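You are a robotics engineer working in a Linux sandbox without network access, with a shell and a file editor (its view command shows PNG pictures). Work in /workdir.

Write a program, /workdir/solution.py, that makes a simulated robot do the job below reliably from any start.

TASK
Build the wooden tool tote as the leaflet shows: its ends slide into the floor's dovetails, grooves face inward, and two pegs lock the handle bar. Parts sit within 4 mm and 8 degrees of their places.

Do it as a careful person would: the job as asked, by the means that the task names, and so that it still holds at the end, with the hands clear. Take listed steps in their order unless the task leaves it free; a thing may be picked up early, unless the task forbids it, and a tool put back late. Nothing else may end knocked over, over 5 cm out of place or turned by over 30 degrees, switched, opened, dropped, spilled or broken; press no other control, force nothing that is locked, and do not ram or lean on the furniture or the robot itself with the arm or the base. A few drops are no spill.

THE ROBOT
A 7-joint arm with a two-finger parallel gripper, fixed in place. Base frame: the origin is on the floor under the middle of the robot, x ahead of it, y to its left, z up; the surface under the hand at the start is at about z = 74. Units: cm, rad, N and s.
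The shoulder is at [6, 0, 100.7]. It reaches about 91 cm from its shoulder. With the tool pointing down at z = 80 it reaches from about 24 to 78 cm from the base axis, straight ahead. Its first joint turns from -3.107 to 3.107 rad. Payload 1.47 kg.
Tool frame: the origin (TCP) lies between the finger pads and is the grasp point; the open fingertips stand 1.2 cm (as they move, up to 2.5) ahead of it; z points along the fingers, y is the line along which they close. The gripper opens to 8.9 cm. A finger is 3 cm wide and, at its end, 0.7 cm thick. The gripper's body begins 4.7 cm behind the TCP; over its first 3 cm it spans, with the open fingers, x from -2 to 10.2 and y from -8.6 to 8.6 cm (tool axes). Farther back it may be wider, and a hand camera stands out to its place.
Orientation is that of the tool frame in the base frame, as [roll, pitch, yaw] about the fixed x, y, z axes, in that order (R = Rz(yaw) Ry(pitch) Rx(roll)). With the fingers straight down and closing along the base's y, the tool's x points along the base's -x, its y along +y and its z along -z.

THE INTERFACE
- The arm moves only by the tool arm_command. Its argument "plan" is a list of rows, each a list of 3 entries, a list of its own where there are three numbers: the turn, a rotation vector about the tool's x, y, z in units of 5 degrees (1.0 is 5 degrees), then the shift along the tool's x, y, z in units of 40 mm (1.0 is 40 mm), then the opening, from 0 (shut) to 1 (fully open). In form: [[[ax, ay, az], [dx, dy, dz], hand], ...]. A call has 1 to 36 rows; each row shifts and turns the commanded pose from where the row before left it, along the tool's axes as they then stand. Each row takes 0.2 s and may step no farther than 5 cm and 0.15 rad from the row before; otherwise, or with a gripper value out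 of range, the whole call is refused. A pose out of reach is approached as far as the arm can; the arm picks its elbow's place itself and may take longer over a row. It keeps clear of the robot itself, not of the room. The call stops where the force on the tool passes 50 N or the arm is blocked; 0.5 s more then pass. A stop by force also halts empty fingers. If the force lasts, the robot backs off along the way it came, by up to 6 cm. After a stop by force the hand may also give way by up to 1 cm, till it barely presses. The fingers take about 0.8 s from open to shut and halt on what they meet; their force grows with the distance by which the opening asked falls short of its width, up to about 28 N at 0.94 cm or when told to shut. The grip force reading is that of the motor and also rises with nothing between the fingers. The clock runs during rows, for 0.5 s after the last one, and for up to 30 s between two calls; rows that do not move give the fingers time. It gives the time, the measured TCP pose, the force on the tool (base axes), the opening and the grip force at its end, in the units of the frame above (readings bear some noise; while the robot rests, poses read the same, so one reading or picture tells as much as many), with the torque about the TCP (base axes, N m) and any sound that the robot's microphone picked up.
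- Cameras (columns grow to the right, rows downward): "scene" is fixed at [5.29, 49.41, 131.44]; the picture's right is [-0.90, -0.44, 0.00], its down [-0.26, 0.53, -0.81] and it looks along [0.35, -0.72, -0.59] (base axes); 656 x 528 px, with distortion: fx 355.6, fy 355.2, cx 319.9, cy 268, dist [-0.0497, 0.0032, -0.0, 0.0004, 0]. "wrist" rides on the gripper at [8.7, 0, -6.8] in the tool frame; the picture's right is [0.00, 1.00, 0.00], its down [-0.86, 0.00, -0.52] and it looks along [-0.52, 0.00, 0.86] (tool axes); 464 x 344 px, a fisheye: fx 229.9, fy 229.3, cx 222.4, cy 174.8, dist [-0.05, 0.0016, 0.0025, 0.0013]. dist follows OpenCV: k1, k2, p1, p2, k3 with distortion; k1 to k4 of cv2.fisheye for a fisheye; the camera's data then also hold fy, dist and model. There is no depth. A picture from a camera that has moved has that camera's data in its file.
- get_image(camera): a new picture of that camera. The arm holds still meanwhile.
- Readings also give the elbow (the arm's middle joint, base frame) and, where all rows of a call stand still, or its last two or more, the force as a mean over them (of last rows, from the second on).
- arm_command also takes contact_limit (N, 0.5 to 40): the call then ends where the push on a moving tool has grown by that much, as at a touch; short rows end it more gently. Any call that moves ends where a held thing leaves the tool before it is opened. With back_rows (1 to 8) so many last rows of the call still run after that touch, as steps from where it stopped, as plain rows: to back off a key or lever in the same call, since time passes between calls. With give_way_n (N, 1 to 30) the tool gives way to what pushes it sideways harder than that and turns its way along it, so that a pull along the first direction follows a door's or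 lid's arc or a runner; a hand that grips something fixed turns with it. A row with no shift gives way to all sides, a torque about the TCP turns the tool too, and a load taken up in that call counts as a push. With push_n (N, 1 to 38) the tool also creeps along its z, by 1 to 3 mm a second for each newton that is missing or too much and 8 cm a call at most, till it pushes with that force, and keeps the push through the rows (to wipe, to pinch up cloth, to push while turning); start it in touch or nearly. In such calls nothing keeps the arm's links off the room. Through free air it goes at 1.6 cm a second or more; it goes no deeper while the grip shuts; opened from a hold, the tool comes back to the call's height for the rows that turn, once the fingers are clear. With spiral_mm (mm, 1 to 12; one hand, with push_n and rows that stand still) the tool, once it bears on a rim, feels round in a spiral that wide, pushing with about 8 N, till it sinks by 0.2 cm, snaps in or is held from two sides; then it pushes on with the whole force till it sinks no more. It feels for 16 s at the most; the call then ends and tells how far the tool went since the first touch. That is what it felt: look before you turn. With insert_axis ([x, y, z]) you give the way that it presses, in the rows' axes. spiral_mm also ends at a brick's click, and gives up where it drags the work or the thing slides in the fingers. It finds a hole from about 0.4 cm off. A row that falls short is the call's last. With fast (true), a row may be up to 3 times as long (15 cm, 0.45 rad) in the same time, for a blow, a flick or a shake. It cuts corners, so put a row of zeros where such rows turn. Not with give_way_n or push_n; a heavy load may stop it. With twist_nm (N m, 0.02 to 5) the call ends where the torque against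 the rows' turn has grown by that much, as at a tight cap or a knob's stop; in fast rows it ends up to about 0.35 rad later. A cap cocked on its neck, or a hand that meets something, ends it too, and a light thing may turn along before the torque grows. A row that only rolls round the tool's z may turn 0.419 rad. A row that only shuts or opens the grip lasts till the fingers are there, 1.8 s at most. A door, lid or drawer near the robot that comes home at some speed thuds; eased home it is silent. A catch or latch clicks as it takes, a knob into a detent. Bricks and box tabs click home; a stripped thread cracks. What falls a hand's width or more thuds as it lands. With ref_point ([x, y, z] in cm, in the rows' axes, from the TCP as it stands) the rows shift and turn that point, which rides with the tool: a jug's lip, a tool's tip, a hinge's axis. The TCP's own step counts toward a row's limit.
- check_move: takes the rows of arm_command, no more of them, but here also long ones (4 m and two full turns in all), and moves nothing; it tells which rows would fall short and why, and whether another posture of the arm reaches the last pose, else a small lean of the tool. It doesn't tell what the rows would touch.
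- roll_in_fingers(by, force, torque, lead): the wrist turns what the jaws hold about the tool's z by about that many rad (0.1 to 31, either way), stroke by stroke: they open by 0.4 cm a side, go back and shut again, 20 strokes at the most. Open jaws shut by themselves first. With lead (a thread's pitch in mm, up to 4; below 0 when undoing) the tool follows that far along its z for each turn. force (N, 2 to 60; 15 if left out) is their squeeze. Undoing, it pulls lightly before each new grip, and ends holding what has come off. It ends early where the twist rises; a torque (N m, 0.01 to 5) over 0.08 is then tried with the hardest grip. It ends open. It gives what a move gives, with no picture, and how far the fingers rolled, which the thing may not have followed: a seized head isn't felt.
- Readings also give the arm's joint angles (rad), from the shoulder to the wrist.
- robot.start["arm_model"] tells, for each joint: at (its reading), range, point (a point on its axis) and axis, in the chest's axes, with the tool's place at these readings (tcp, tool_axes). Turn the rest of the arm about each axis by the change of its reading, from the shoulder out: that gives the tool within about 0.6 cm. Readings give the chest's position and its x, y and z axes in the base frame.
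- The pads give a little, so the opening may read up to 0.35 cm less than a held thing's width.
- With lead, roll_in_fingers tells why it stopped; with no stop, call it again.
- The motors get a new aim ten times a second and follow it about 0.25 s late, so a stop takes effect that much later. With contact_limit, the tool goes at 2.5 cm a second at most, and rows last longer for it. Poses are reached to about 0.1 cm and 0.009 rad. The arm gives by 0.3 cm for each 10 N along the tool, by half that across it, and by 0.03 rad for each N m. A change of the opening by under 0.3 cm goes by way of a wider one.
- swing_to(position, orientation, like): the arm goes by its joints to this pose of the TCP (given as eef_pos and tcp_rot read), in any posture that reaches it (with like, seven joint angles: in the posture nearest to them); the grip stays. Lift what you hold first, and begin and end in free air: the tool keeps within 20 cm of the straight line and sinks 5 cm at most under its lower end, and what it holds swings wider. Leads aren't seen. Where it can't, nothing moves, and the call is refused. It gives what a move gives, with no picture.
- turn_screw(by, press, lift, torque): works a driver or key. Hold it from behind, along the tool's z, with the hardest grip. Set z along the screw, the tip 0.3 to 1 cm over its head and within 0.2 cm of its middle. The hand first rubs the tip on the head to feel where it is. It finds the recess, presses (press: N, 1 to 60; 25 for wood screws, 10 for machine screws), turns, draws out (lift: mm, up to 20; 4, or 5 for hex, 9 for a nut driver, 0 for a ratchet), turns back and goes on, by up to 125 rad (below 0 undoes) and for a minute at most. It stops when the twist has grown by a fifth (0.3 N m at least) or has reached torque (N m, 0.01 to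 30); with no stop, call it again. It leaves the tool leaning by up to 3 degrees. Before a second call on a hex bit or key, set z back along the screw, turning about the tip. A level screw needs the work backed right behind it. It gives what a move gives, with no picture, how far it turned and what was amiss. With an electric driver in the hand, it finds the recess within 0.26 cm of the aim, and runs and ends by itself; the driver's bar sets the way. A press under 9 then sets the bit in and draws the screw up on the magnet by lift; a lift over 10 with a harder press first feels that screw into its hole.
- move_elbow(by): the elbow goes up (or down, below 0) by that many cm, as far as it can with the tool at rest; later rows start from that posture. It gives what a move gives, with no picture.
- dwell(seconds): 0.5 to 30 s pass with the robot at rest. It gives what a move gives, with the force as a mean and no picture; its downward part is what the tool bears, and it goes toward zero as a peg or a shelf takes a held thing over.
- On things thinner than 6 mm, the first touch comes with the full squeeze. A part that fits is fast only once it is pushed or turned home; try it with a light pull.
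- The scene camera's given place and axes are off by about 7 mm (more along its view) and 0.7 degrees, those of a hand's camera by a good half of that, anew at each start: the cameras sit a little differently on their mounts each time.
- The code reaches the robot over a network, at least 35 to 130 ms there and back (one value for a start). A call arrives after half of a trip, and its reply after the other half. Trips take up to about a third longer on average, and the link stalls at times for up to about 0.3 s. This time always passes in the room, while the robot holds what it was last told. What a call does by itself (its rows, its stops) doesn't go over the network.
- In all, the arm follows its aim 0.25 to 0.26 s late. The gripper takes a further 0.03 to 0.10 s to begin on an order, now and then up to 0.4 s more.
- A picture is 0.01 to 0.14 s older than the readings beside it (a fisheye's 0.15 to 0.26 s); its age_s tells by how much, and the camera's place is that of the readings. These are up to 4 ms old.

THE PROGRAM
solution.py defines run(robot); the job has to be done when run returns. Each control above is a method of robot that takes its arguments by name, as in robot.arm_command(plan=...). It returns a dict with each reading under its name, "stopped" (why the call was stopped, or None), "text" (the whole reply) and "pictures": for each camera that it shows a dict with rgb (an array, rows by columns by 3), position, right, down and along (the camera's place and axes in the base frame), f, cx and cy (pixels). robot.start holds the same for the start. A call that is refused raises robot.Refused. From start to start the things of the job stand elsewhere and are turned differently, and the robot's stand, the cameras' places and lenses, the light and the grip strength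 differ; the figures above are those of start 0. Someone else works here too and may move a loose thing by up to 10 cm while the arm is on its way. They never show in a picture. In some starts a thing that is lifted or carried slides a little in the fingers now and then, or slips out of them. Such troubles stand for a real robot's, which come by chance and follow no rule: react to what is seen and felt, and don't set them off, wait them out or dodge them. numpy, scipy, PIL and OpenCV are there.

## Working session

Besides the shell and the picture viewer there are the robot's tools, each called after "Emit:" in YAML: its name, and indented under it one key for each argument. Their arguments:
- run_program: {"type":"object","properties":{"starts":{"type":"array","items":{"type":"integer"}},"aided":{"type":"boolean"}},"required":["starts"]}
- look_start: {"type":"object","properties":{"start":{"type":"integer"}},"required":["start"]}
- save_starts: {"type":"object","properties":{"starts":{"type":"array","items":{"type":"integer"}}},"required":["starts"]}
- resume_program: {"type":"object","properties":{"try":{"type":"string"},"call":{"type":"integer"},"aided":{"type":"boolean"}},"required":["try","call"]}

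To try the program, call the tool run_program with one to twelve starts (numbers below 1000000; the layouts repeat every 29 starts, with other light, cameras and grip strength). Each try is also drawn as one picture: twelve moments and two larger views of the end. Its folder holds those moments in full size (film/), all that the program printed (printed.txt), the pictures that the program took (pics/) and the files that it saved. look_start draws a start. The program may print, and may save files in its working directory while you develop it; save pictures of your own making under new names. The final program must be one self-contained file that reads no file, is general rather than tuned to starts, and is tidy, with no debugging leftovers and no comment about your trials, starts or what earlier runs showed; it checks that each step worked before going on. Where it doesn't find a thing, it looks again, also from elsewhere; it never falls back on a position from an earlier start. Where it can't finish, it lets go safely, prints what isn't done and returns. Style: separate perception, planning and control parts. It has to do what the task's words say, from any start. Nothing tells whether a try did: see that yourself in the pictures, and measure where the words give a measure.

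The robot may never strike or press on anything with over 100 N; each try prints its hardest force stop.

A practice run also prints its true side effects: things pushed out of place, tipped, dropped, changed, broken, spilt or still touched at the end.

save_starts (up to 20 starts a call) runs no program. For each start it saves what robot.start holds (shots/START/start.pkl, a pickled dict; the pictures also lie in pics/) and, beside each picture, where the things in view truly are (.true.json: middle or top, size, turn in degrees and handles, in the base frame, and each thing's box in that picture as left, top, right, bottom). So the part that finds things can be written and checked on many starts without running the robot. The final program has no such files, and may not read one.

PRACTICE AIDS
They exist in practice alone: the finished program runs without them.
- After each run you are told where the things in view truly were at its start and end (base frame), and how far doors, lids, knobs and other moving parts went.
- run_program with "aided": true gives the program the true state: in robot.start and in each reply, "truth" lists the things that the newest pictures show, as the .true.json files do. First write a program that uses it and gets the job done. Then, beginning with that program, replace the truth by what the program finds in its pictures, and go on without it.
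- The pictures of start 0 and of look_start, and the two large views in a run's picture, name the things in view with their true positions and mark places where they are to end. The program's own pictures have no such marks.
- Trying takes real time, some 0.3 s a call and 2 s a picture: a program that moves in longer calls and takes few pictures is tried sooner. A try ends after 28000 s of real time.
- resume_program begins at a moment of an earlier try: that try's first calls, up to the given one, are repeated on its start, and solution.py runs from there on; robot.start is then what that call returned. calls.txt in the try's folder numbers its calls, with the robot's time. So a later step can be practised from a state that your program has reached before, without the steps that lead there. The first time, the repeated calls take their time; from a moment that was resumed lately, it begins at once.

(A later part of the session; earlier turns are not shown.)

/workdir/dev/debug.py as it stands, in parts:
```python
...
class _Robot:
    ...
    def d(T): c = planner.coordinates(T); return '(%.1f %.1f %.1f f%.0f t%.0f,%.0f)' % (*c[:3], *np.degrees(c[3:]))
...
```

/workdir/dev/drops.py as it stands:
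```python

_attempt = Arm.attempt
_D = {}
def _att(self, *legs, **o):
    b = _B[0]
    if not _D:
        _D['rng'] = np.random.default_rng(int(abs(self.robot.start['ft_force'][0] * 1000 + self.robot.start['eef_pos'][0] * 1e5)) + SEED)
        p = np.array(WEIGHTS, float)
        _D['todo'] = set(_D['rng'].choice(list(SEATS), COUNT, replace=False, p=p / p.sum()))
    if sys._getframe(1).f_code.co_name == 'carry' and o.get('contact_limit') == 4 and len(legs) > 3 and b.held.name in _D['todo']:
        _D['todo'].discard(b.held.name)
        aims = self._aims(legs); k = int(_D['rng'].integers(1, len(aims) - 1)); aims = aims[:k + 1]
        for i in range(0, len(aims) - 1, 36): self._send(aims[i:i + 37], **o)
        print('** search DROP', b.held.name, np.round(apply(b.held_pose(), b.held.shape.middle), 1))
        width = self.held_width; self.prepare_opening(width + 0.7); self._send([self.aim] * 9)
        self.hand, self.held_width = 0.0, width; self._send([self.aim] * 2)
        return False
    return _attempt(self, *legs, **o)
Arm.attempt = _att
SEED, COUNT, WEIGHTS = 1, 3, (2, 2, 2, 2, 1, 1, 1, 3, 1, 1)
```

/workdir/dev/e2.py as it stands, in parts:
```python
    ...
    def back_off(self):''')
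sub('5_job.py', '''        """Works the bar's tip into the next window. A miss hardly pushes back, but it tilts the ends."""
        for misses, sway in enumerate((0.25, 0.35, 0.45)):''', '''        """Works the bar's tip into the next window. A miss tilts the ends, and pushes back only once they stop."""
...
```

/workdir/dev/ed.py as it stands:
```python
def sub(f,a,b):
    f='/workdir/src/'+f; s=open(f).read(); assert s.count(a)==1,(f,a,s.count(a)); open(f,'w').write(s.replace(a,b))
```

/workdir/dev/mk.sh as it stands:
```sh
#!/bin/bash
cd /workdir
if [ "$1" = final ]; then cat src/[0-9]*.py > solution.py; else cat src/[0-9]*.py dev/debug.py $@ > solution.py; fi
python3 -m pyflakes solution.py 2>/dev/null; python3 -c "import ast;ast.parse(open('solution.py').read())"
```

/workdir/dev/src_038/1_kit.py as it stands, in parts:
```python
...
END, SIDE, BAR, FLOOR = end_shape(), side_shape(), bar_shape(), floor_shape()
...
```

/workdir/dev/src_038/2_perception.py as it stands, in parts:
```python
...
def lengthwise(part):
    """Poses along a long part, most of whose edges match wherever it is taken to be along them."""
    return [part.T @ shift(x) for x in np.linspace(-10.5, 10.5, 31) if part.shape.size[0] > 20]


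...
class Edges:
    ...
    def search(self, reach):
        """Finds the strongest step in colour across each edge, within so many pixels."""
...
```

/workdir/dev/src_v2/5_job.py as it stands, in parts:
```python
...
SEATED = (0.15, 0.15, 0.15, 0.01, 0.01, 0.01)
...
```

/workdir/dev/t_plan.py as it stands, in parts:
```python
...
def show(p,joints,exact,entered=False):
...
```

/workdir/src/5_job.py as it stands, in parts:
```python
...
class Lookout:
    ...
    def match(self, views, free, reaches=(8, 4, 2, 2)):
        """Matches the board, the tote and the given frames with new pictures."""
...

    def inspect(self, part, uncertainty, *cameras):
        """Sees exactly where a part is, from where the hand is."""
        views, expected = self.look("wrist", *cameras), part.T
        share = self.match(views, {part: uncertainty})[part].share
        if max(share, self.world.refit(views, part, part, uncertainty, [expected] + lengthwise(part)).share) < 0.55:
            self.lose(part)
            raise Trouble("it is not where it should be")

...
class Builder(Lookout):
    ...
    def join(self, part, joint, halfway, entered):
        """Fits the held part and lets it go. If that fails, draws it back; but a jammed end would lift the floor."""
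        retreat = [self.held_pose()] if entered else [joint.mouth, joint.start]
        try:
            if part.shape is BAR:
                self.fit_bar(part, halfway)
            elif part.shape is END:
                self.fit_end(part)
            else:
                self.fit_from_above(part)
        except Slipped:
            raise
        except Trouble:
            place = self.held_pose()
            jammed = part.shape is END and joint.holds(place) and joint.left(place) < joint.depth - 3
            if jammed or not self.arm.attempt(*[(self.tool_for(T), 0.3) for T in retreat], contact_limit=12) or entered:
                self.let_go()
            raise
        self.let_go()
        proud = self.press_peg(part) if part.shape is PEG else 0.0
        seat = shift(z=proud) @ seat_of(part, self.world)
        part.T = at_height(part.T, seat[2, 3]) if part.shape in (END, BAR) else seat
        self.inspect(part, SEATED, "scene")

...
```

View /workdir/runs/038_start4/film.png

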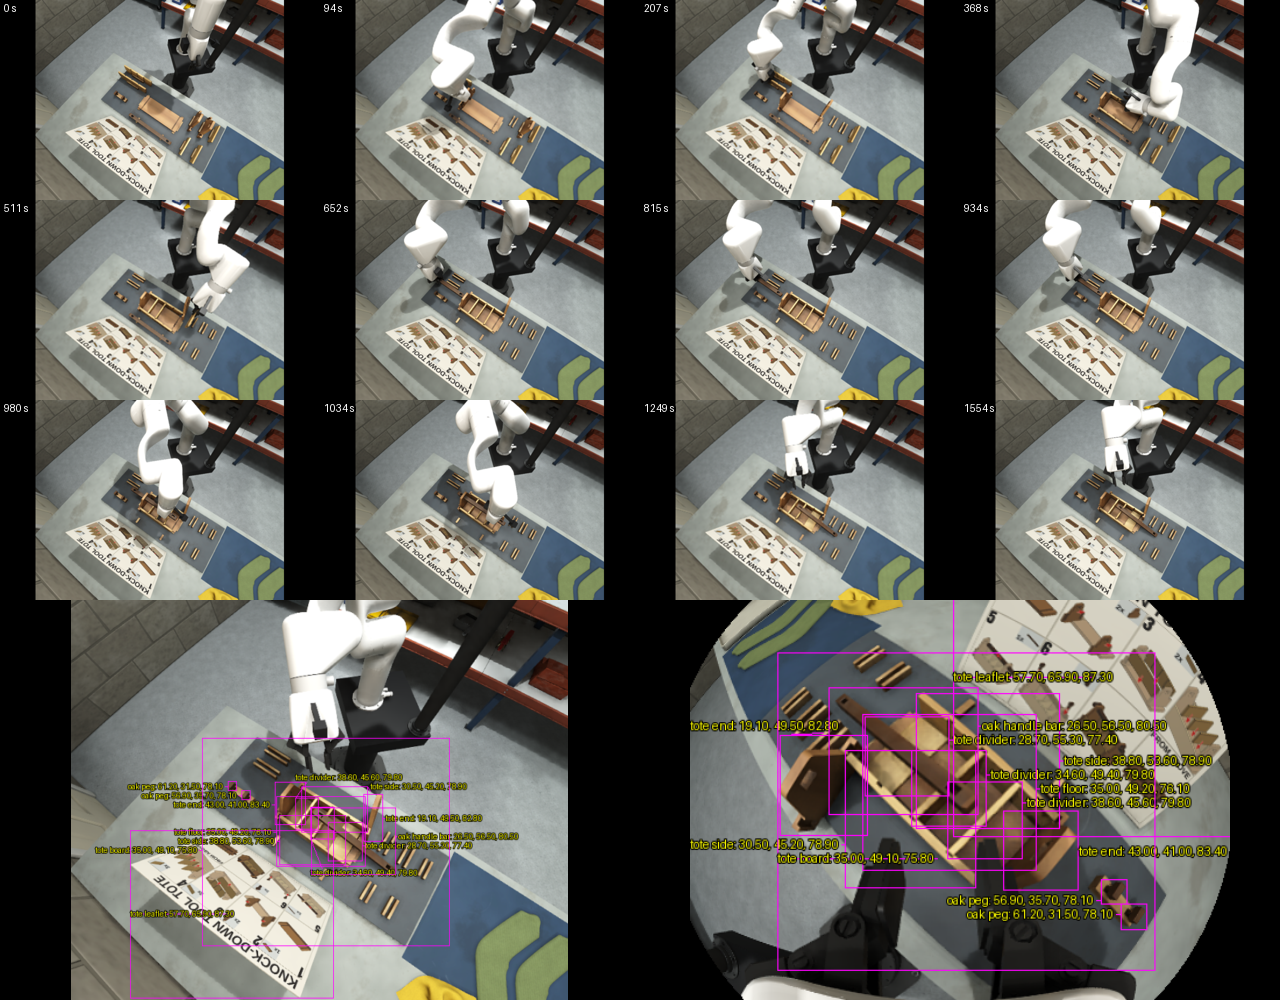

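```bash
cd /workdir; sed -n 89,135p runs/038_start4/out.txt | cut -c1-235; sed -n 1,60p dev/lib.py
```

```text
 83 189.6 _att<slide             n24 at [-11.62   2.94  16.19] e[ -0.09   0.09   0.13 |  -7    2    0] F [-0.3  0.8  8. ] M [-0.2  -0.03 -0.01] w 1.21 co=9   
      fit#55 fit_end kit[ -0.00  -0.03  -0.00 |  -0   -0   -0] grip[ -2.70  -0.02   3.90 |  -2  139   -0] second end [ -0.19  -0.42   0.22 |  -9    3    3] s0.58 b-17 floor s0.97 fit s0.96 LOW second end 0.58 -17
 85 192.1 _att<feel_to           n8  at [-11.56   3.27  16.11] e[ -0.09   0.02   0.03 |  -2    5    2] F [-2.   0.4  8.4] M [-0.14  0.07 -0.01] w 1.21 co=8   
 86 195.2 _att<let_go            n7  at [-11.35   3.24  19.56] e[  0.10  -0.02  -0.52 |  -8   -0    3] F [ 0.6  1.  -0.2] M [0.01 0.01 0.  ] w 2.57    
      fit#58 inspect kit[  0.03   0.00   0.00 |  -0    0    0] second end [ -0.20   0.04  -0.00 |  -3    9   -1] s0.64 b-7 floor s0.98 fit s0.96
** choose first side exact  w1.0 (29.0 -6.3 6.7 f-0 t-0,0) -> (1.9 5.7 7.1 f-0 t0,-0) checks 1 1.1s
 90 201.4 _att<hover             n18 at [28.94 -6.45 11.61] e[ -0.08  -0.11  -0.09 |  -1    1   -1] F [-0.2  0.2  0.7] M [-0.   -0.01  0.01] w 2.22    
      fit#60 inspect kit[ -0.07  -0.04   0.03 |   0   -0   -0] first side [  0.04   0.00  -0.00 |  -0    0   -3] s0.93 b77 floor s0.77 fit s0.91
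 92 206.6 _att<pick              n15 at [29.09 -6.33  6.6 ] e[  0.05  -0.05  -0.11 |  -1    1   -2] F [-0.4 -0.5  0.2] M [-0.01  0.    0.01] w 2.22 co=5   
 93 207.7 _att<set_opening       n1  at [29.08 -6.33  6.61] e[  0.05  -0.04  -0.10 |  -1    1   -2] F [ 0.4 -0.5  0.8] M [-0.01  0.03  0.05] w 0.99    
 94 211.4 _att<carry             n12 at [29.06 -6.3  11.12] e[  0.02  -0.02  -0.09 |  -1   -1   -2] F [-0.   0.  -0.5] M [-0.   -0.04  0.02] w 0.99 co=8   
 95 225.1 _att<carry             n36 at [16.57  9.62 14.27] e[ -0.04   0.12   0.07 |  -1   -1   -2] F [-0.1  0.3 -1.6] M [-0.04 -0.03  0.  ] w 0.99 co=4   
 96 234.4 _att<carry             n25 at [ 1.98  5.85 18.65] e[  0.02   0.18  -0.01 |  -1    0   -2] F [-0.3 -0.1 -1.5] M [-0.04 -0.01  0.  ] w 0.99 co=4   
 97 238.2 _att<carry             n16 at [ 1.99  5.85 14.89] e[  0.03   0.18  -0.02 |  -1   -2   -2] F [ 0.4  0.2 -0.4] M [ 0.04 -0.01  0.03] w 0.99 co=4   
      fit#63 check_hold kit[  0.02   0.04  -0.02 |   0    0   -1] grip[ -0.05   0.00  -0.10 |   1    1   -1] first side [ -0.07   0.16   8.00 |  -2   -1   -3] s0.98 b122 floor s0.98 fit s0.89 LOW second end 0.31 -61 LOW second side 0.4
      ** slide first side no truth off [ 0.06 -0.06 -0.22] foot/top [-0.31 -0.24]
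100 240.0 _att<line_up           n3  at [ 1.97  5.8  14.79] e[  0.03   0.14  -0.02 |   0   -2    0] F [-0.6  0.8 -0.9] M [-0.04  0.01  0.03] w 0.99 co=4   
101 244.9 _att<slide             n22 at [ 2.01  5.71 12.15] e[  0.06   0.05  -0.01 |   0    0    0] F [ 0.2  0.8 -1.5] M [0. 0. 0.] w 0.99 co=4.0   
      fit#66 check_hold kit[  0.03  -0.01   0.01 |  -0    0   -0] grip[ -0.05   0.01  -0.10 |   2    0   -1] first side [ -0.05   0.08   5.23 |  -0   -0   -3] s0.98 b101 floor s0.98 fit s0.89 LOW second end 0.31 -58 LOW second side 0.4
      ** slide first side no truth off [ 0.09 -0.03 -0.26] foot/top [-0.25 -0.27]
104 246.5 _att<line_up           n2  at [ 1.87  5.65 12.01] e[ -0.05   0.01  -0.05 |   1   -2    1] F [ 0.6 -0.1 -0.9] M [ 0.01 -0.01 -0.02] w 0.99 co=4   
105 251.5 _att<slide             n22 at [1.9 5.7 9.2] e[ -0.03   0.05  -0.01 |   1    0    1] F [ 1.   0.8 -0.9] M [ 0.01  0.05 -0.03] w 0.99 co=4.0   
      fit#69 check_hold kit[ -0.01   0.01  -0.01 |  -0    0    0] grip[ -0.06   0.01  -0.09 |   2    0   -1] first side [ -0.13   0.04   2.30 |   1   -1   -3] s0.96 b90 floor s0.97 fit s0.85 LOW second end 0.31 -50 LOW second side 0.45
      ** slide first side no truth off [ 0.03 -0.01 -0.22] foot/top [-0.31 -0.23]
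108 253.1 _att<line_up           n3  at [2.01 5.75 9.06] e[ -0.02   0.05  -0.05 |   2    0   -5] F [-0.4 -0.1 -0.2] M [-0.01 -0.04 -0.01] w 0.99 co=4   
109 257.7 _att<slide             n20 at [2.05 5.7  6.94] e[  0.01  -0.00  -0.07 |   2   -2   -3] F [ 0.1  0.  -0.2] M [-0.03 -0.03 -0.01] w 0.99 co=4.0   
110 260.1 _att<let_go            n8  at [ 2.    5.73 11.99] e[ -0.04   0.03  -0.02 |   2   -2   -3] F [-0.  -0.3 -0.2] M [ 0.03 -0.04 -0.01] w 2.31    
      fit#72 inspect kit[  0.00  -0.02  -0.00 |  -0    0   -0] first side [  0.07   0.08  -0.00 |  -0   -7   -5] s0.93 b87 floor s0.98 fit s0.91 LOW second end 0.26 -75 LOW second side 0.45 -22
** choose second side exact  w1.0 (29.0 -12.5 6.7 f-0 t-0,0) -> (1.9 -5.6 7.1 f-0 t-0,0) checks 1 0.5s
114 268.2 _att<hover             n20 at [ 29.05 -12.54  11.62] e[  0.02  -0.04  -0.08 |  -1   -2   -3] F [-0.6  0.1  0. ] M [0.   0.01 0.01] w 2.31    
      fit#74 inspect kit[ -0.05  -0.04  -0.01 |   0    0    1] second side [ -0.01  -0.02   0.00 |  -0    1   -1] s0.96 b100 floor s0.83 fit s0.90
116 273.2 _att<pick              n15 at [ 29.   -12.46   6.72] e[ -0.00   0.05   0.02 |  -1   -2    5] F [ 0.1  0.1 -0.1] M [0.03 0.03 0.04] w 2.31 co=5   
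117 274.2 _att<set_opening       n1  at [ 28.99 -12.47   6.61] e[ -0.02   0.03  -0.09 |  -1   -2    3] F [0.2 0.2 0.2] M [ 0.04  0.02 -0.07] w 0.99    
118 277.4 _att<carry             n12 at [ 28.99 -12.45  11.25] e[ -0.01   0.06   0.05 |  -1   -2    4] F [ 0.3  0.3 -1.3] M [-0.02  0.01 -0.02] w 0.99 co=8   
119 291.0 _att<carry             n36 at [ 5.73 -7.96 18.7 ] e[  0.03   0.06   0.03 |  -1   -1    4] F [-0.  -0.1 -0.8] M [-0.01 -0.01 -0.03] w 0.99 co=4   
120 293.6 _att<carry             n6  at [ 1.89 -5.54 18.78] e[  0.02   0.02   0.12 |  -1    0    5] F [ 0.8 -0.5 -1.6] M [ 0.01 -0.04  0.01] w 0.99 co=4   
121 297.2 _att<carry             n15 at [ 1.96 -5.47 15.08] e[  0.09   0.10   0.17 |   1    7    0] F [0.6 1.3 0.1] M [ 0.04  0.18 -0.19] w 0.99 co=4   
      fit#77 check_hold kit[  0.04   0.05  -0.02 |  -0   -0   -1] grip[  0.03   0.02  -0.08 |   0   -2    0] second side [ -0.09   0.07   8.20 |   0    8   -1] s0.94 b136 floor s0.96 fit s0.92 LOW second end 0.51 -12
      ** refit second side [ -0.01  -0.00   0.20 |  -0   33   -0] s0.97 b161 2.9s
      ** slide second side no truth off [ 0.1   0.03 -0.59] foot/top [-0.71 -0.37]
124 302.1 _att<line_up           n4  at [ 1.95 -5.48 14.97] e[  0.09   0.04   0.15 |   3   10   -1] F [0.6 2.1 1.4] M [ 0.05  0.26 -0.24] w 0.99 co=4   
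125 306.8 _att<slide             n21 at [ 1.97 -5.49 12.23] e[  0.11   0.04   0.06 |   2   12   -3] F [0.  2.5 2.6] M [ 0.01  0.35 -0.26] w 0.99 co=4.0   
      fit#80 check_hold kit[ -0.02  -0.00  -0.01 |  -0   -0   -0] grip[ -0.00   0.01  -0.08 |   0   -3    0] second side [ -0.08   0.09   5.34 |  -1   11   -4] s0.64 b-8 floor s0.95 fit s0.93
      ** refit second side [  0.23   0.00   0.20 |  -0 -133    1] s0.98 b166 3.0s
      ** slide second side TAKEN truth off [ 0.11  0.   -0.23] foot/top [-0.31 -0.33]
128 315.0 _att<line_up           n20 at [ 1.64 -5.49 12.2 ] e[ -0.01   0.03  -0.04 |   6    3   -2] F [0.5 1.8 1.5] M [ 0.03  0.31 -0.28] w 0.99 co=4   
      fit#83 check_hold kit[ -0.02  -0.02  -0.01 |  -0   -0   -0] grip[  0.23   0.01   0.12 |  -0 -137    2] second side [ -0.12   0.13   5.13 |   4    5   -3] s0.67 b7 floor s0.95 fit s0.93 LOW second end 0.43 -13
import glob,pickle,time,json
exec(''.join(open(f).read() for f in sorted(glob.glob('/workdir/src/[0-9]*.py'))))
from geo import sheet
np.set_printoptions(linewidth=200,suppress=True,precision=3)
def tool_of(d): return pose(d['eef_pos'],Rotation.from_euler('xyz',d['tcp_rot']).as_matrix())
def overlay(w,view,sc=2,bodies=None,label='',hand=False,crop=None):
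    im=cv2.resize(view.rgb[...,::-1].astype(np.uint8),None,fx=sc,fy=sc,interpolation=cv2.INTER_CUBIC)
    for e in w.edges(view,bodies or w.bodies(),2):
        good=e.found&(abs(e.misses())<1)
        for p,g in zip(e.uv,good):
            cv2.circle(im,tuple(int(round(c)) for c in (p+.5)*sc-.5),1 if sc>1.6 else 0,(0,255,0) if g else (0,0,255),-1)
    if hand:
        s=view.hand
        for p in view.project(apply(view.tool,s.points)): cv2.circle(im,tuple(int(round(c)) for c in (p+.5)*sc-.5),0,(255,255,0),-1)
    if crop: im=im[int(crop[2]*sc):int(crop[3]*sc),int(crop[0]*sc):int(crop[1]*sc)].copy()
    cv2.putText(im,label,(10,25),0,.7,(255,0,255),2)
    return im
def truth_kit(s):
    for t in json.load(open(f'/workdir/shots/{s}/pics/000_scene.true.json'))['things']:
        if t['name']=='tote end' and t['yaw']<0:
            T=shift(*t['centre'][:2],75.2)@turn('z',t['yaw']); return T@shift(20,7)
def restore(w,st):
    fr=dict(kit=w.kit,grip=w.grip,wc=w.wrist_camera,floor=w.floor,tool=w.tool,**w.parts)
    if 'sc' in st['fr']:
        w.scene_camera=w.scene_camera or Camera(pose()); fr['sc']=w.scene_camera
    for k,(T,p,sp) in st['fr'].items():
        fr[k].T=T.copy(); fr[k].parent=fr.get(p)
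        if k in('wc','sc'): fr[k].spread=sp
    w.missing={w.parts[m] for m in st['missing']}
def load(run):
    run=str(run); n,_,st=run.partition('_')
    return pickle.load(open(glob.glob(f'/workdir/runs/{int(n):03d}_start{st or "*"}/log.pkl')[0],'rb'))
def at_fit(L,i,when='after'):
    w=World(); restore(w,L[i][when])
    return w,[w.view(L[j]['pic'],L[j]['tool'],L[j]['opening']) for j in L[i]['views']]
def grid(ims,n,out='/workdir/dev/sheet.png'):
    H=max(i.shape[0] for i in ims); W=max(i.shape[1] for i in ims)
    ims=[cv2.copyMakeBorder(i,0,H-i.shape[0],0,W-i.shape[1],0) for i in ims]
    while len(ims)%n: ims.append(0*ims[0])
    cv2.imwrite(out,np.vstack([np.hstack(ims[k:k+n]) for k in range(0,len(ims),n)]))
```

```bash
cd /workdir; cat > dev/t_chk.py <<'E'
import re,glob,sys,numpy as np,collections
J=collections.defaultdict(list); LOW=[]; F=[]
for b in sys.argv[1:]:
  for f in sorted(glob.glob(f'/workdir/runs/{b}_start*/out.txt')):
    t=open(f).read(); run=f.split('/')[3]; ok='The tote is built' in t; L=t.split('\n'); built=set(); prev=''; lastF=None; cur=None
    for i,l in enumerate(L):
        m=re.match(r'\s*\d+\s+[\d.]+ (\S+).*F \[(.*?)\] M',l)
        if m:
            if 'let_go' in m[1] and cur and 'end' in cur and lastF is not None and 'stow' not in m[1] and 'put_away' not in m[1]: F.append((round(float(lastF[2]),1),run,cur,ok))
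            prev=m[1]; lastF=[float(x) for x in m[2].split()]
        m=re.match(r'\*\* choose (\w+ \w+)',l)
        if m: cur=m[1]
        m=re.search(r'fit#(\d+) inspect kit\[.*?\] (\w+ \w+) \[(.*?)\|.*?\] s([\d.]+) b(-?\d+)',l)
        if m and ('let_go<join' in prev or 'press_peg' in prev or '_att<let_go' in prev):
            s,bal=float(m[4]),int(m[5]); r=re.search(r'refit '+m[2]+r'.* s([\d.]+) b(-?\d+)',L[i+1])
            if r: s,bal=float(r[1]),int(r[2])
            J[m[2].split()[1]].append((s,bal,run,ok,m[1]))
            if np.linalg.norm([float(x) for x in m[3].split()])<0.6 and s>0.55: built.add(m[2])
        if 'fit#' in l:
            for m in re.finditer(r'LOW (\w+ \w+) ([\d.]+) (-?\d+)',l):
                if m[1] in built and m[1]!=cur: LOW.append((int(m[3]),float(m[2]),run,m[1],re.search(r'fit#(\d+ \w+)',l)[1],ok))
for k,v in J.items(): print(k,len(v),sorted(v)[:9])
print('Fz',sorted(F)[-10:])
W={}
for r in LOW: W.setdefault((r[2],r[3]),[]).append(r)
for k,v in sorted(W.items(),key=lambda kv:min(kv[1]))[:32]: print(len(v),min(v), 'minshare',min(r[1] for r in v))
E
python3 dev/t_chk.py 026 027 028 029 030 035 036 037 038 | cut -c1-520
```

```text
end 198 [(0.4, -85, '035_start7', True, '45'), (0.64, -7, '038_start4', False, '58'), (0.66, 2, '036_start27', False, '39'), (0.78, 42, '026_start109', True, '30'), (0.8, 49, '026_start108', True, '30'), (0.81, 45, '026_start108', True, '40'), (0.81, 67, '036_start4', False, '42'), (0.84, 64, '036_start4', False, '196'), (0.85, 49, '029_start162', True, '40')]
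side 178 [(0.81, 120, '037_start215', True, '65'), (0.84, 136, '036_start4', False, '111'), (0.87, 85, '036_start20', False, '167'), (0.91, 79, '026_start103', True, '55'), (0.91, 119, '036_start27', False, '120'), (0.92, 85, '036_start27', False, '84'), (0.92, 125, '028_start123', True, '54'), (0.93, 81, '026_start110', True, '54'), (0.93, 87, '038_start4', False, '72')]
divider 266 [(0.59, -11, '026_start102', True, '92'), (0.62, -5, '029_start137', True, '84'), (0.62, -1, '029_start161', True, '93'), (0.66, 2, '026_start103', True, '93'), (0.67, 6, '028_start130', True, '84'), (0.68, 8, '028_start131', True, '92'), (0.72, 14, '028_start130', True, '92'), (0.73, 15, '026_start104', True, '84'), (0.75, 23, '030_start187', True, '95')]
bar 171 [(0.4, -110, '030_start193', False, '126'), (0.52, -60, '038_start4', False, '222'), (0.58, -24, '036_start20', False, '266'), (0.7, 20, '029_start162', True, '128'), (0.74, 45, '036_start6', True, '170'), (0.78, 66, '036_start6', True, '156'), (0.83, 101, '035_start0', True, '116'), (0.84, 66, '038_start11', True, '161'), (0.88, 79, '028_start132', False, '128')]
peg 164 [(0.53, -6, '026_start109', True, '136'), (0.54, -4, '035_start5', True, '166'), (0.56, -8, '037_start215', True, '154'), (0.58, -1, '026_start111', True, '136'), (0.59, 0, '038_start27', True, '181'), (0.6, -2, '030_start186', True, '150'), (0.6, -1, '026_start109', True, '128'), (0.63, 1, '027_start116', True, '128'), (0.63, 1, '028_start126', True, '136')]
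Fz [(1.7, '029_start140', 'first end', True), (1.8, '037_start223', 'second end', True), (1.9, '036_start20', 'second end', False), (2.9, '029_start163', 'first end', True), (2.9, '036_start4', 'first end', False), (3.0, '029_start138', 'second end', True), (3.2, '026_start110', 'second end', True), (3.3, '036_start20', 'second end', False), (3.8, '036_start20', 'second end', False), (8.4, '038_start4', 'second end', False)]
21 (-1231, 0.09, '030_start193', 'first end', '147 take_stock', False) minshare 0.09
21 (-1100, 0.23, '030_start193', 'first side', '222 take_stock', False) minshare 0.12
21 (-833, 0.12, '030_start193', 'second end', '177 take_stock', False) minshare 0.09
21 (-809, 0.03, '030_start193', 'second side', '177 take_stock', False) minshare 0.02
21 (-794, 0.02, '030_start193', 'second divider', '162 take_stock', False) minshare 0.0
63 (-793, 0.29, '038_start4', 'second end', '236 take_stock', False) minshare 0.17
21 (-751, 0.02, '030_start193', 'first divider', '222 take_stock', False) minshare 0.0
31 (-734, 0.33, '036_start20', 'handle bar', '332 take_stock', False) minshare 0.23
46 (-701, 0.24, '036_start20', 'second end', '347 take_stock', False) minshare 0.11
42 (-533, 0.16, '036_start20', 'first end', '286 take_stock', False) minshare 0.07
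21 (-520, 0.09, '030_start193', 'third divider', '162 take_stock', False) minshare 0.02
17 (-428, 0.31, '038_start4', 'third divider', '266 take_stock', False) minshare 0.22
36 (-316, 0.19, '036_start20', 'third divider', '392 take_stock', False) minshare 0.12
37 (-257, 0.26, '036_start20', 'second divider', '362 take_stock', False) minshare 0.02
37 (-252, 0.18, '036_start20', 'first divider', '407 take_stock', False) minshare 0.0
30 (-224, 0.21, '036_start27', 'first end', '140 check_hold', False) minshare 0.11
1 (-176, 0.32, '029_start158', 'second end', '142 check_hold', True) minshare 0.32
11 (-176, 0.4, '038_start4', 'first end', '159 take_stock', False) minshare 0.0
1 (-173, 0.33, '038_start11', 'second end', '149 check_hold', True) minshare 0.33
38 (-166, 0.36, '036_start4', 'first end', '321 take_stock', False) minshare 0.0
5 (-91, 0.27, '038_start11', 'first end', '186 check_hold', True) minshare 0.27
2 (-84, 0.33, '035_start11', 'first end', '180 check_hold', True) minshare 0.33
13 (-80, 0.48, '036_start4', 'first divider', '202 take_stock', False) minshare 0.24
5 (-77, 0.02, '036_start20', 'second side', '310 check_hold', False) minshare 0.02
9 (-57, 0.02, '036_start6', 'first end', '167 check_hold', True) minshare 0.02
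11 (-57, 0.15, '036_start6', 'second side', '178 check_hold', True) minshare 0.15
4 (-57, 0.38, '035_start10', 'first end', '58 check_hold', False) minshare 0.38
3 (-55, 0.57, '036_start4', 'first side', '116 check_hold', False) minshare 0.57
6 (-52, 0.22, '038_start4', 'second divider', '155 check_hold', False) minshare 0.22
3 (-50, 0.41, '038_start11', 'second side', '186 check_hold', True) minshare 0.41
4 (-48, 0.29, '036_start20', 'first side', '186 inspect', False) minshare 0.29
2 (-47, 0.46, '035_start11', 'second side', '180 check_hold', True) minshare 0.07
```

```bash
cd /workdir/dev; python3 - <<'E'
from ed import sub
sub('5_job.py','''    def inspect(self, part, uncertainty, *cameras):
        """Sees exactly where a part is, from where the hand is."""''','''    def inspect(self, part, uncertainty, *cameras, least=0.55):
        """Sees exactly where a part is, from where the hand is. At least that share of its edges has to show."""''')
sub('5_job.py','''[expected] + lengthwise(part)).share) < 0.55:''','''[expected] + lengthwise(part)).share) < least:''')
sub('5_job.py','''        self.inspect(part, SEATED, "scene")''','''        self.inspect(part, SEATED, "scene", least=0.72 if part.shape in (END, SIDE) else 0.55)''')
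E
cd ..; awk 'length>120{print FILENAME": "FNR}' src/*.py; cp -r src dev/src_039; dev/mk.sh dev/drops.py
```

```text
(no output)
```

Emit:
run_program:
  starts: [4,33]
  aided: true

```text
start 4: the program ran to its end; ended at 836 s after 322 calls; force stops 0; side effects: none; picture: runs/039_start4/film.png
truly, at the start (base frame, cm): tote end middle [15.9, 58.3, 82.4], turned -45.0 degrees; tote side middle [45.3, 21.2, 78.8], turned -45.0 degrees; oak peg middle [56.9, 35.7, 78.1], turned -45.0 degrees; tote end middle [11.1, 63.1, 82.4], turned 135.0 degrees; tote side middle [49.6, 25.6, 78.8], turned 135.0 degrees; oak peg middle [61.2, 31.5, 78.1], turned -45.0 degrees; tote divider middle [6.4, 67.9, 78.0], turned -45.0 degrees; tote divider middle [25.1, 71.1, 78.0], turned -45.0 degrees; tote divider middle [19.8, 76.4, 78.0], turned -45.0 degrees; oak handle bar middle [43.3, 57.5, 77.4], turned -45.0 degrees; tote floor middle [35.0, 49.1, 76.1], turned -45.0 degrees; tote board middle [35.0, 49.1, 75.8], turned -45.0 degrees
truly, at the end (base frame, cm): tote end middle [43.2, 41.1, 83.4], turned -45.0 degrees; tote side middle [31.1, 45.3, 79.1], turned -45.0 degrees; oak peg middle [44.1, 40.2, 88.2], turned -45.0 degrees; tote end middle [26.9, 57.4, 83.4], turned 135.0 degrees; tote side middle [39.1, 53.3, 79.1], turned 135.0 degrees; oak peg middle [25.9, 58.4, 88.2], turned -45.0 degrees; tote divider middle [31.2, 53.1, 79.8], turned -45.0 degrees; tote divider middle [39.0, 45.3, 79.8], turned -45.0 degrees; tote divider middle [35.1, 49.2, 79.8], turned -45.0 degrees; oak handle bar middle [35.0, 49.3, 87.9], turned -45.0 degrees; tote floor middle [35.0, 49.2, 76.1], turned -45.0 degrees; tote board middle [35.0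, 49.2, 75.8], turned -45.0 degrees; tote leaflet middle [57.7, 65.9, 87.3], turned -42.0 degrees
** search DROP first end [ 9.7 -8.8 11.4]
** search DROP second end [-13.8  -8.7  11.4]
Trouble with the second end: it does not go in.
** search#55 second end True mid [-11.593 -10.293   8.071] up [ 0.002 -0.207  0.978] head 180 s0.96 b283  11s
** search DROP handle bar [25.2 11.5  4.7]
Trouble with the handle bar: it slipped in the fingers.
** search#124 handle bar True mid [25.302 11.522  1.   ] up [ 0.  0. -1.] head 180 s0.97 b222  14s
The tote is built.

start 33: the program ran to its end; ended at 983 s after 360 calls; force stops 0; side effects: none; picture: runs/039_start33/film.png
truly, at the start (base frame, cm): tote end middle [15.9, 58.3, 82.4], turned -45.0 degrees; tote side middle [45.3, 21.2, 78.8], turned -45.0 degrees; oak peg middle [56.9, 35.7, 78.1], turned -45.0 degrees; tote end middle [11.1, 63.1, 82.4], turned 135.0 degrees; tote side middle [49.6, 25.6, 78.8], turned 135.0 degrees; oak peg middle [61.2, 31.5, 78.1], turned -45.0 degrees; tote divider middle [6.4, 67.9, 78.0], turned -45.0 degrees; tote divider middle [25.1, 71.1, 78.0], turned -45.0 degrees; tote divider middle [19.8, 76.4, 78.0], turned -45.0 degrees; oak handle bar middle [43.3, 57.5, 77.4], turned -45.0 degrees; tote floor middle [35.0, 49.1, 76.1], turned -45.0 degrees; tote board middle [35.0, 49.1, 75.8], turned -45.0 degrees
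truly, at the end (base frame, cm): tote end middle [43.3, 41.2, 83.4], turned -45.0 degrees; tote side middle [31.1, 45.3, 79.1], turned -45.0 degrees; oak peg middle [44.1, 40.2, 88.2], turned -45.0 degrees; tote end middle [27.0, 57.5, 83.4], turned 135.0 degrees; tote side middle [39.1, 53.4, 79.1], turned 135.0 degrees; oak peg middle [26.0, 58.4, 88.2], turned -47.0 degrees; tote divider middle [31.2, 53.2, 79.8], turned -45.0 degrees; tote divider middle [39.0, 45.4, 79.8], turned -45.0 degrees; tote divider middle [35.1, 49.3, 79.8], turned -45.0 degrees; oak handle bar middle [35.1, 49.3, 87.9], turned -45.0 degrees; tote floor middle [35.0, 49.2, 76.1], turned -45.0 degrees; tote board middle [35.0, 49.2, 75.8], turned -45.0 degrees; tote leaflet middle [57.7, 65.9, 87.3], turned -42.0 degrees
** search DROP second end [-24.7  -7.   12.2]
Trouble with the second end: it slipped in the fingers.
** search#40 second end True mid [-17.876  -6.984   3.001] up [ 1. -0.  0.] head -177 s0.89 b240  11s
Trouble with the second end: it does not go in.
** search DROP second side [ 6.1 -9.3 11.1]
Trouble with the second side: it slipped in the fingers.
** search#93 second side True mid [ 6.203 -9.229  3.6  ] up [0. 0. 1.] head -0 s0.97 b188  14s
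** search DROP first peg [20.6  6.5  7.6]
Trouble with the first peg: it slipped in the fingers.
** search#166 first peg True mid [20.695  6.484  2.772] up [ 0.002 -0.003  1.   ] head 178 s0.91 b34  13s
The tote is built.
```

```bash
cd /workdir; dev/mk.sh final; wc -l solution.py; grep -nE "pickle|open\(|truth|DROP|debug|sys\.|time\.|trial|start [0-9]|TODO|print\(" solution.py; awk 'length>120' solution.py | wc -l; python3 - <<'E'
import ast,re
s=open('/workdir/solution.py').read(); t=ast.parse(s)
names=[n.name for n in ast.walk(t) if isinstance(n,(ast.FunctionDef,ast.ClassDef))]
names+=[x.id for n in t.body if isinstance(n,ast.Assign) for tg in n.targets for x in ast.walk(tg) if isinstance(x,ast.Name)]
names+=[(a.asname or a.name) for n in t.body if isinstance(n,(ast.Import,ast.ImportFrom)) for a in n.names]
print('used once only:',[n for n in set(names) if len(re.findall(r'\b'+n+r'\b',s))<2])
E
sed -n 1,226p solution.py
```

```text
2130 solution.py
879:            trials = np.repeat(T, tries, axis=0) @ shift(*shape.middle) @ moves @ shift(*-shape.middle)
880:            scores = self._scores(trials).reshape(len(T), tries)
881:            T = trials[np.arange(len(T)) * tries + scores.argmax(1)]
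2091:                print(f"Trouble with the {part.name}: {trouble}.")
2123:            print(f"Giving up: {trouble}.")
2130:    print(f"Not done: {', '.join(faults)}." if faults else "The tote is built.")
0
used once only: []
"""Builds the knock-down tool tote: ends, sides, dividers, handle bar, pegs.

Lengths are in cm and poses are 4x4 matrices. The kit frame lies on top of the board under the
middle of the tote's floor: x runs along the floor, y towards the leaflet, z up.
"""
import collections
import contextlib
import copy
import functools
import itertools
import operator

import cv2
import numpy as np
from scipy import ndimage
from scipy.spatial import ConvexHull, cKDTree
from scipy.spatial.transform import Rotation


class Trouble(Exception):
    """A step did not work."""


# ======================================================================================
# Geometry
# ======================================================================================

def pose(position=(0, 0, 0), axes=None):
    T = np.eye(4)
    T[:3, 3] = position
    if axes is not None:
        T[:3, :3] = axes
    return T


def shift(x=0.0, y=0.0, z=0.0):
    return pose((x, y, z))


def turn(axis, degrees):
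    return pose(axes=Rotation.from_euler(axis, degrees, degrees=True).as_matrix())


def from_vector(v):
    """The pose with shift v[:3] and rotation vector v[3:]."""
    return pose(v[:3], Rotation.from_rotvec(v[3:]).as_matrix())


def to_vector(T):
    return np.r_[T[:3, 3], Rotation.from_matrix(T[:3, :3]).as_rotvec()]


def inverse(T):
    return pose(-T[:3, :3].T @ T[:3, 3], T[:3, :3].T)


def apply(T, points):
    """Moves points by a pose, or by each of a stack of poses."""
    origin = T[:3, 3] if T.ndim == 2 else T[:, None, :3, 3]
    return np.asarray(points, float) @ np.swapaxes(T[..., :3, :3], -1, -2) + origin


def poses(positions, rotations):
    """A stack of poses."""
    T = np.tile(np.eye(4), (len(positions), 1, 1))
    T[:, :3, 3], T[:, :3, :3] = positions, rotations.as_matrix()
    return T


def between(A, B, share):
    """The pose that lies the given share of the way from A to B."""
    return A @ from_vector(share * to_vector(inverse(A) @ B))


def gap(A, B):
    """How far apart two poses are, counting a turn by what it does at 10 cm."""
    return np.linalg.norm(to_vector(inverse(A) @ B) * (1, 1, 1, 10, 10, 10))


def distinct(stack, apart):
    """The poses, without those that lie near an earlier one."""
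    kept = []
    for T in stack:
        if all(gap(T, other) > apart for other in kept):
            kept.append(T)
    return kept


def at_height(T, z):
    return shift(z=z - T[2, 3]) @ T


def heading(T):
    """The direction of a pose's x axis about the vertical, in degrees."""
    return np.degrees(np.arctan2(T[1, 0], T[0, 0]))


def unit(v):
    return v / (np.linalg.norm(v, axis=-1, keepdims=True) + 1e-12)


def box(x0, x1, y0, y1, z0, z1):
    return np.array(list(itertools.product((x0, x1), (y0, y1), (z0, z1))), float)


def prism(axis, low, high, outline):
    return np.array([np.insert(np.array(p, float), axis, t) for t in (low, high) for p in outline])


def mirrored(solids, axis):
    """The solids together with their mirror images."""
    return solids + [s * np.where(np.arange(3) == axis, -1, 1) for s in solids]


class Solid:
    """A union of convex pieces, each given by its corners."""

    def __init__(self, pieces):
        self.pieces = pieces
        self.hulls = [ConvexHull(p) for p in pieces]
        self.planes = [h.equations[np.unique(h.equations.round(5) + 0.0, axis=0, return_index=True)[1]]
                       for h in self.hulls]
        self.corners = np.vstack(pieces)
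        self.low, self.high = self.corners.min(0), self.corners.max(0)
        self.size = self.high - self.low
        self.middle = (self.low + self.high) / 2
        self.bounds = np.c_[np.r_[np.eye(3), -np.eye(3)], np.r_[-self.high, self.low]]

    def distance(self, points):
        """About how far the points lie outside the solid; negative inside."""
        return np.min([(points @ E[:, :3].T + E[:, 3]).max(-1) for E in self.planes], axis=0)

    def surface(self, count):
        """About so many points spread over the outside, and the normals there, as long as each point's area."""
        triangles = np.vstack([p[h.simplices] for p, h in zip(self.pieces, self.hulls)])
        normals = np.vstack([h.equations[:, :3] for h in self.hulls])
        sides = triangles[:, 1:] - triangles[:, :1]
        areas = np.cumsum(np.linalg.norm(np.cross(sides[:, 0], sides[:, 1]), axis=1) / 2)
        k = np.arange(count) + 0.5
        which = np.searchsorted(areas, k / count * areas[-1])
        spot = np.outer(k, (0.7549, 0.5698)) % 1
        spot = np.where(spot.sum(1, keepdims=True) > 1, 1 - spot, spot)
        points = triangles[which, 0] + np.einsum("nk,nkd->nd", spot, sides[which])
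        outer = self.distance(points + 0.02 * normals[which]) > 0
        return points[outer], normals[which][outer] * areas[-1] / count

    def hides(self, points, eye, grow=-0.015):
        """Which of the points cannot be seen from the eye."""
        hidden = np.zeros(len(points), bool)
        near = np.flatnonzero(self._crosses(self.bounds, points, eye, max(grow, 0)))
        if len(near):
            hidden[near] = np.any([self._crosses(E, points[near], eye, grow) for E in self.planes], axis=0)
        return hidden

    @staticmethod
    def _crosses(planes, points, eye, grow):
        a = planes[:, :3] @ points.T + (planes[:, 3:] - grow)
        b = (planes[:, :3] @ eye + planes[:, 3] - grow)[:, None]
        t = a / np.where(np.abs(a - b) < 1e-12, 1e-12, a - b)
        enter = np.where(a > 0, np.where(b > 0, 2, t), 0).max(0)
        leave = np.where((a <= 0) & (b > 0), t, 1).min(0)
        return enter < leave


class Shape(Solid):
    """A solid with points along its outer edges, to be matched with pictures."""

    def __init__(self, pieces, gap=0.25):
        super().__init__(pieces)
        points, steps, faces = [], [], []
        for corners, hull in zip(pieces, self.hulls):
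            for i, k in itertools.product(range(len(hull.simplices)), range(3)):
                j = hull.neighbors[i, k]
                a, b = corners[np.delete(hull.simplices[i], k)]
                length = np.linalg.norm(b - a)
                if j > i and hull.equations[i, :3] @ hull.equations[j, :3] < 0.9 and length > 0.3:
                    n = max(1, round(length / gap))
                    points.append(a + np.outer((np.arange(n) + 0.5) / n, b - a))
                    steps.append(np.tile((b - a) / n, (n, 1)))
                    faces.append(np.tile(hull.equations[[i, j], :3], (n, 1, 1)))
        lines = np.repeat(np.arange(len(points)), [len(p) for p in points])
        points, steps = np.vstack(points), np.vstack(steps)
        across = unit(np.cross(steps, (0.31, 0.53, 0.79)))
        other = np.cross(unit(steps), across)
        angles = np.arange(24)[:, None, None] * np.pi / 12
        ring = points + 0.02 * (np.cos(angles) * across + np.sin(angles) * other)
        outer = (self.distance(ring) <= 1e-9).mean(0) < 0.43
        self.points, self.steps, self.lines = points[outer], steps[outer], lines[outer]
        self.faces = np.vstack(faces)[outer]
        self.skin = np.vstack([self.corners, self.points[::max(1, round(0.75 / gap))], self.surface(400)[0]])

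    def turned(self, axis, degrees):
        """The motion that turns the shape about its middle."""
        return shift(*self.middle) @ turn(axis, degrees) @ shift(*-self.middle)


class Room:
    """How far the places around the board lie from the table and from the given solids, up to 3 cm."""
    LOW, HIGH, CELL, RANGE = np.array([-54.0, -32.0, -3.0]), np.array([54.0, 32.0, 32.0]), 0.5, 3.0

    def __init__(self, table_z, solids):
        self.axes = axes = [np.arange(a, b + 0.01, self.CELL, dtype=np.float32) for a, b in zip(self.LOW, self.HIGH)]
        self.field = np.tile(np.minimum(axes[2] - table_z, self.RANGE), (len(axes[0]), len(axes[1]), 1))
        for solid, T in solids:
            for corners, planes in zip(solid.pieces, solid.planes):
                corners, planes = apply(T, corners), (planes @ inverse(T)).astype(np.float32)
                block = tuple(slice(*np.searchsorted(axis, (low - self.RANGE, high + self.RANGE)))
                              for axis, low, high in zip(axes, corners.min(0), corners.max(0)))
                x, y, z = np.ix_(*(axis[part] for axis, part in zip(axes, block)))
                outside = functools.reduce(np.maximum, (a * x + b * y + (c * z + d) for a, b, c, d in planes))
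                self.field[block] = np.minimum(self.field[block], outside)

    def clearance(self, T, points, order=1):
        """The least distance of the points when they are moved by a pose, or by each of a stack of poses."""
        cells = np.moveaxis((apply(T, points) - self.LOW) / self.CELL, -1, 0)
        return ndimage.map_coordinates(self.field, cells, order=order, mode="nearest").min(-1)

    def lowered(self, T, points):
        """The stack of poses, each let down from above till one of the points meets something."""
        tops = np.where(self.field < 0.1, self.axes[2], self.LOW[2]).max(2)
        moved = apply(T, points)
        cells = np.moveaxis((moved[..., :2] - self.LOW[:2]) / self.CELL, -1, 0)
        T = T.copy()
        T[:, 2, 3] += (ndimage.map_coordinates(tops, cells, order=0, mode="nearest") - moved[..., 2]).max(1)
        return T
```

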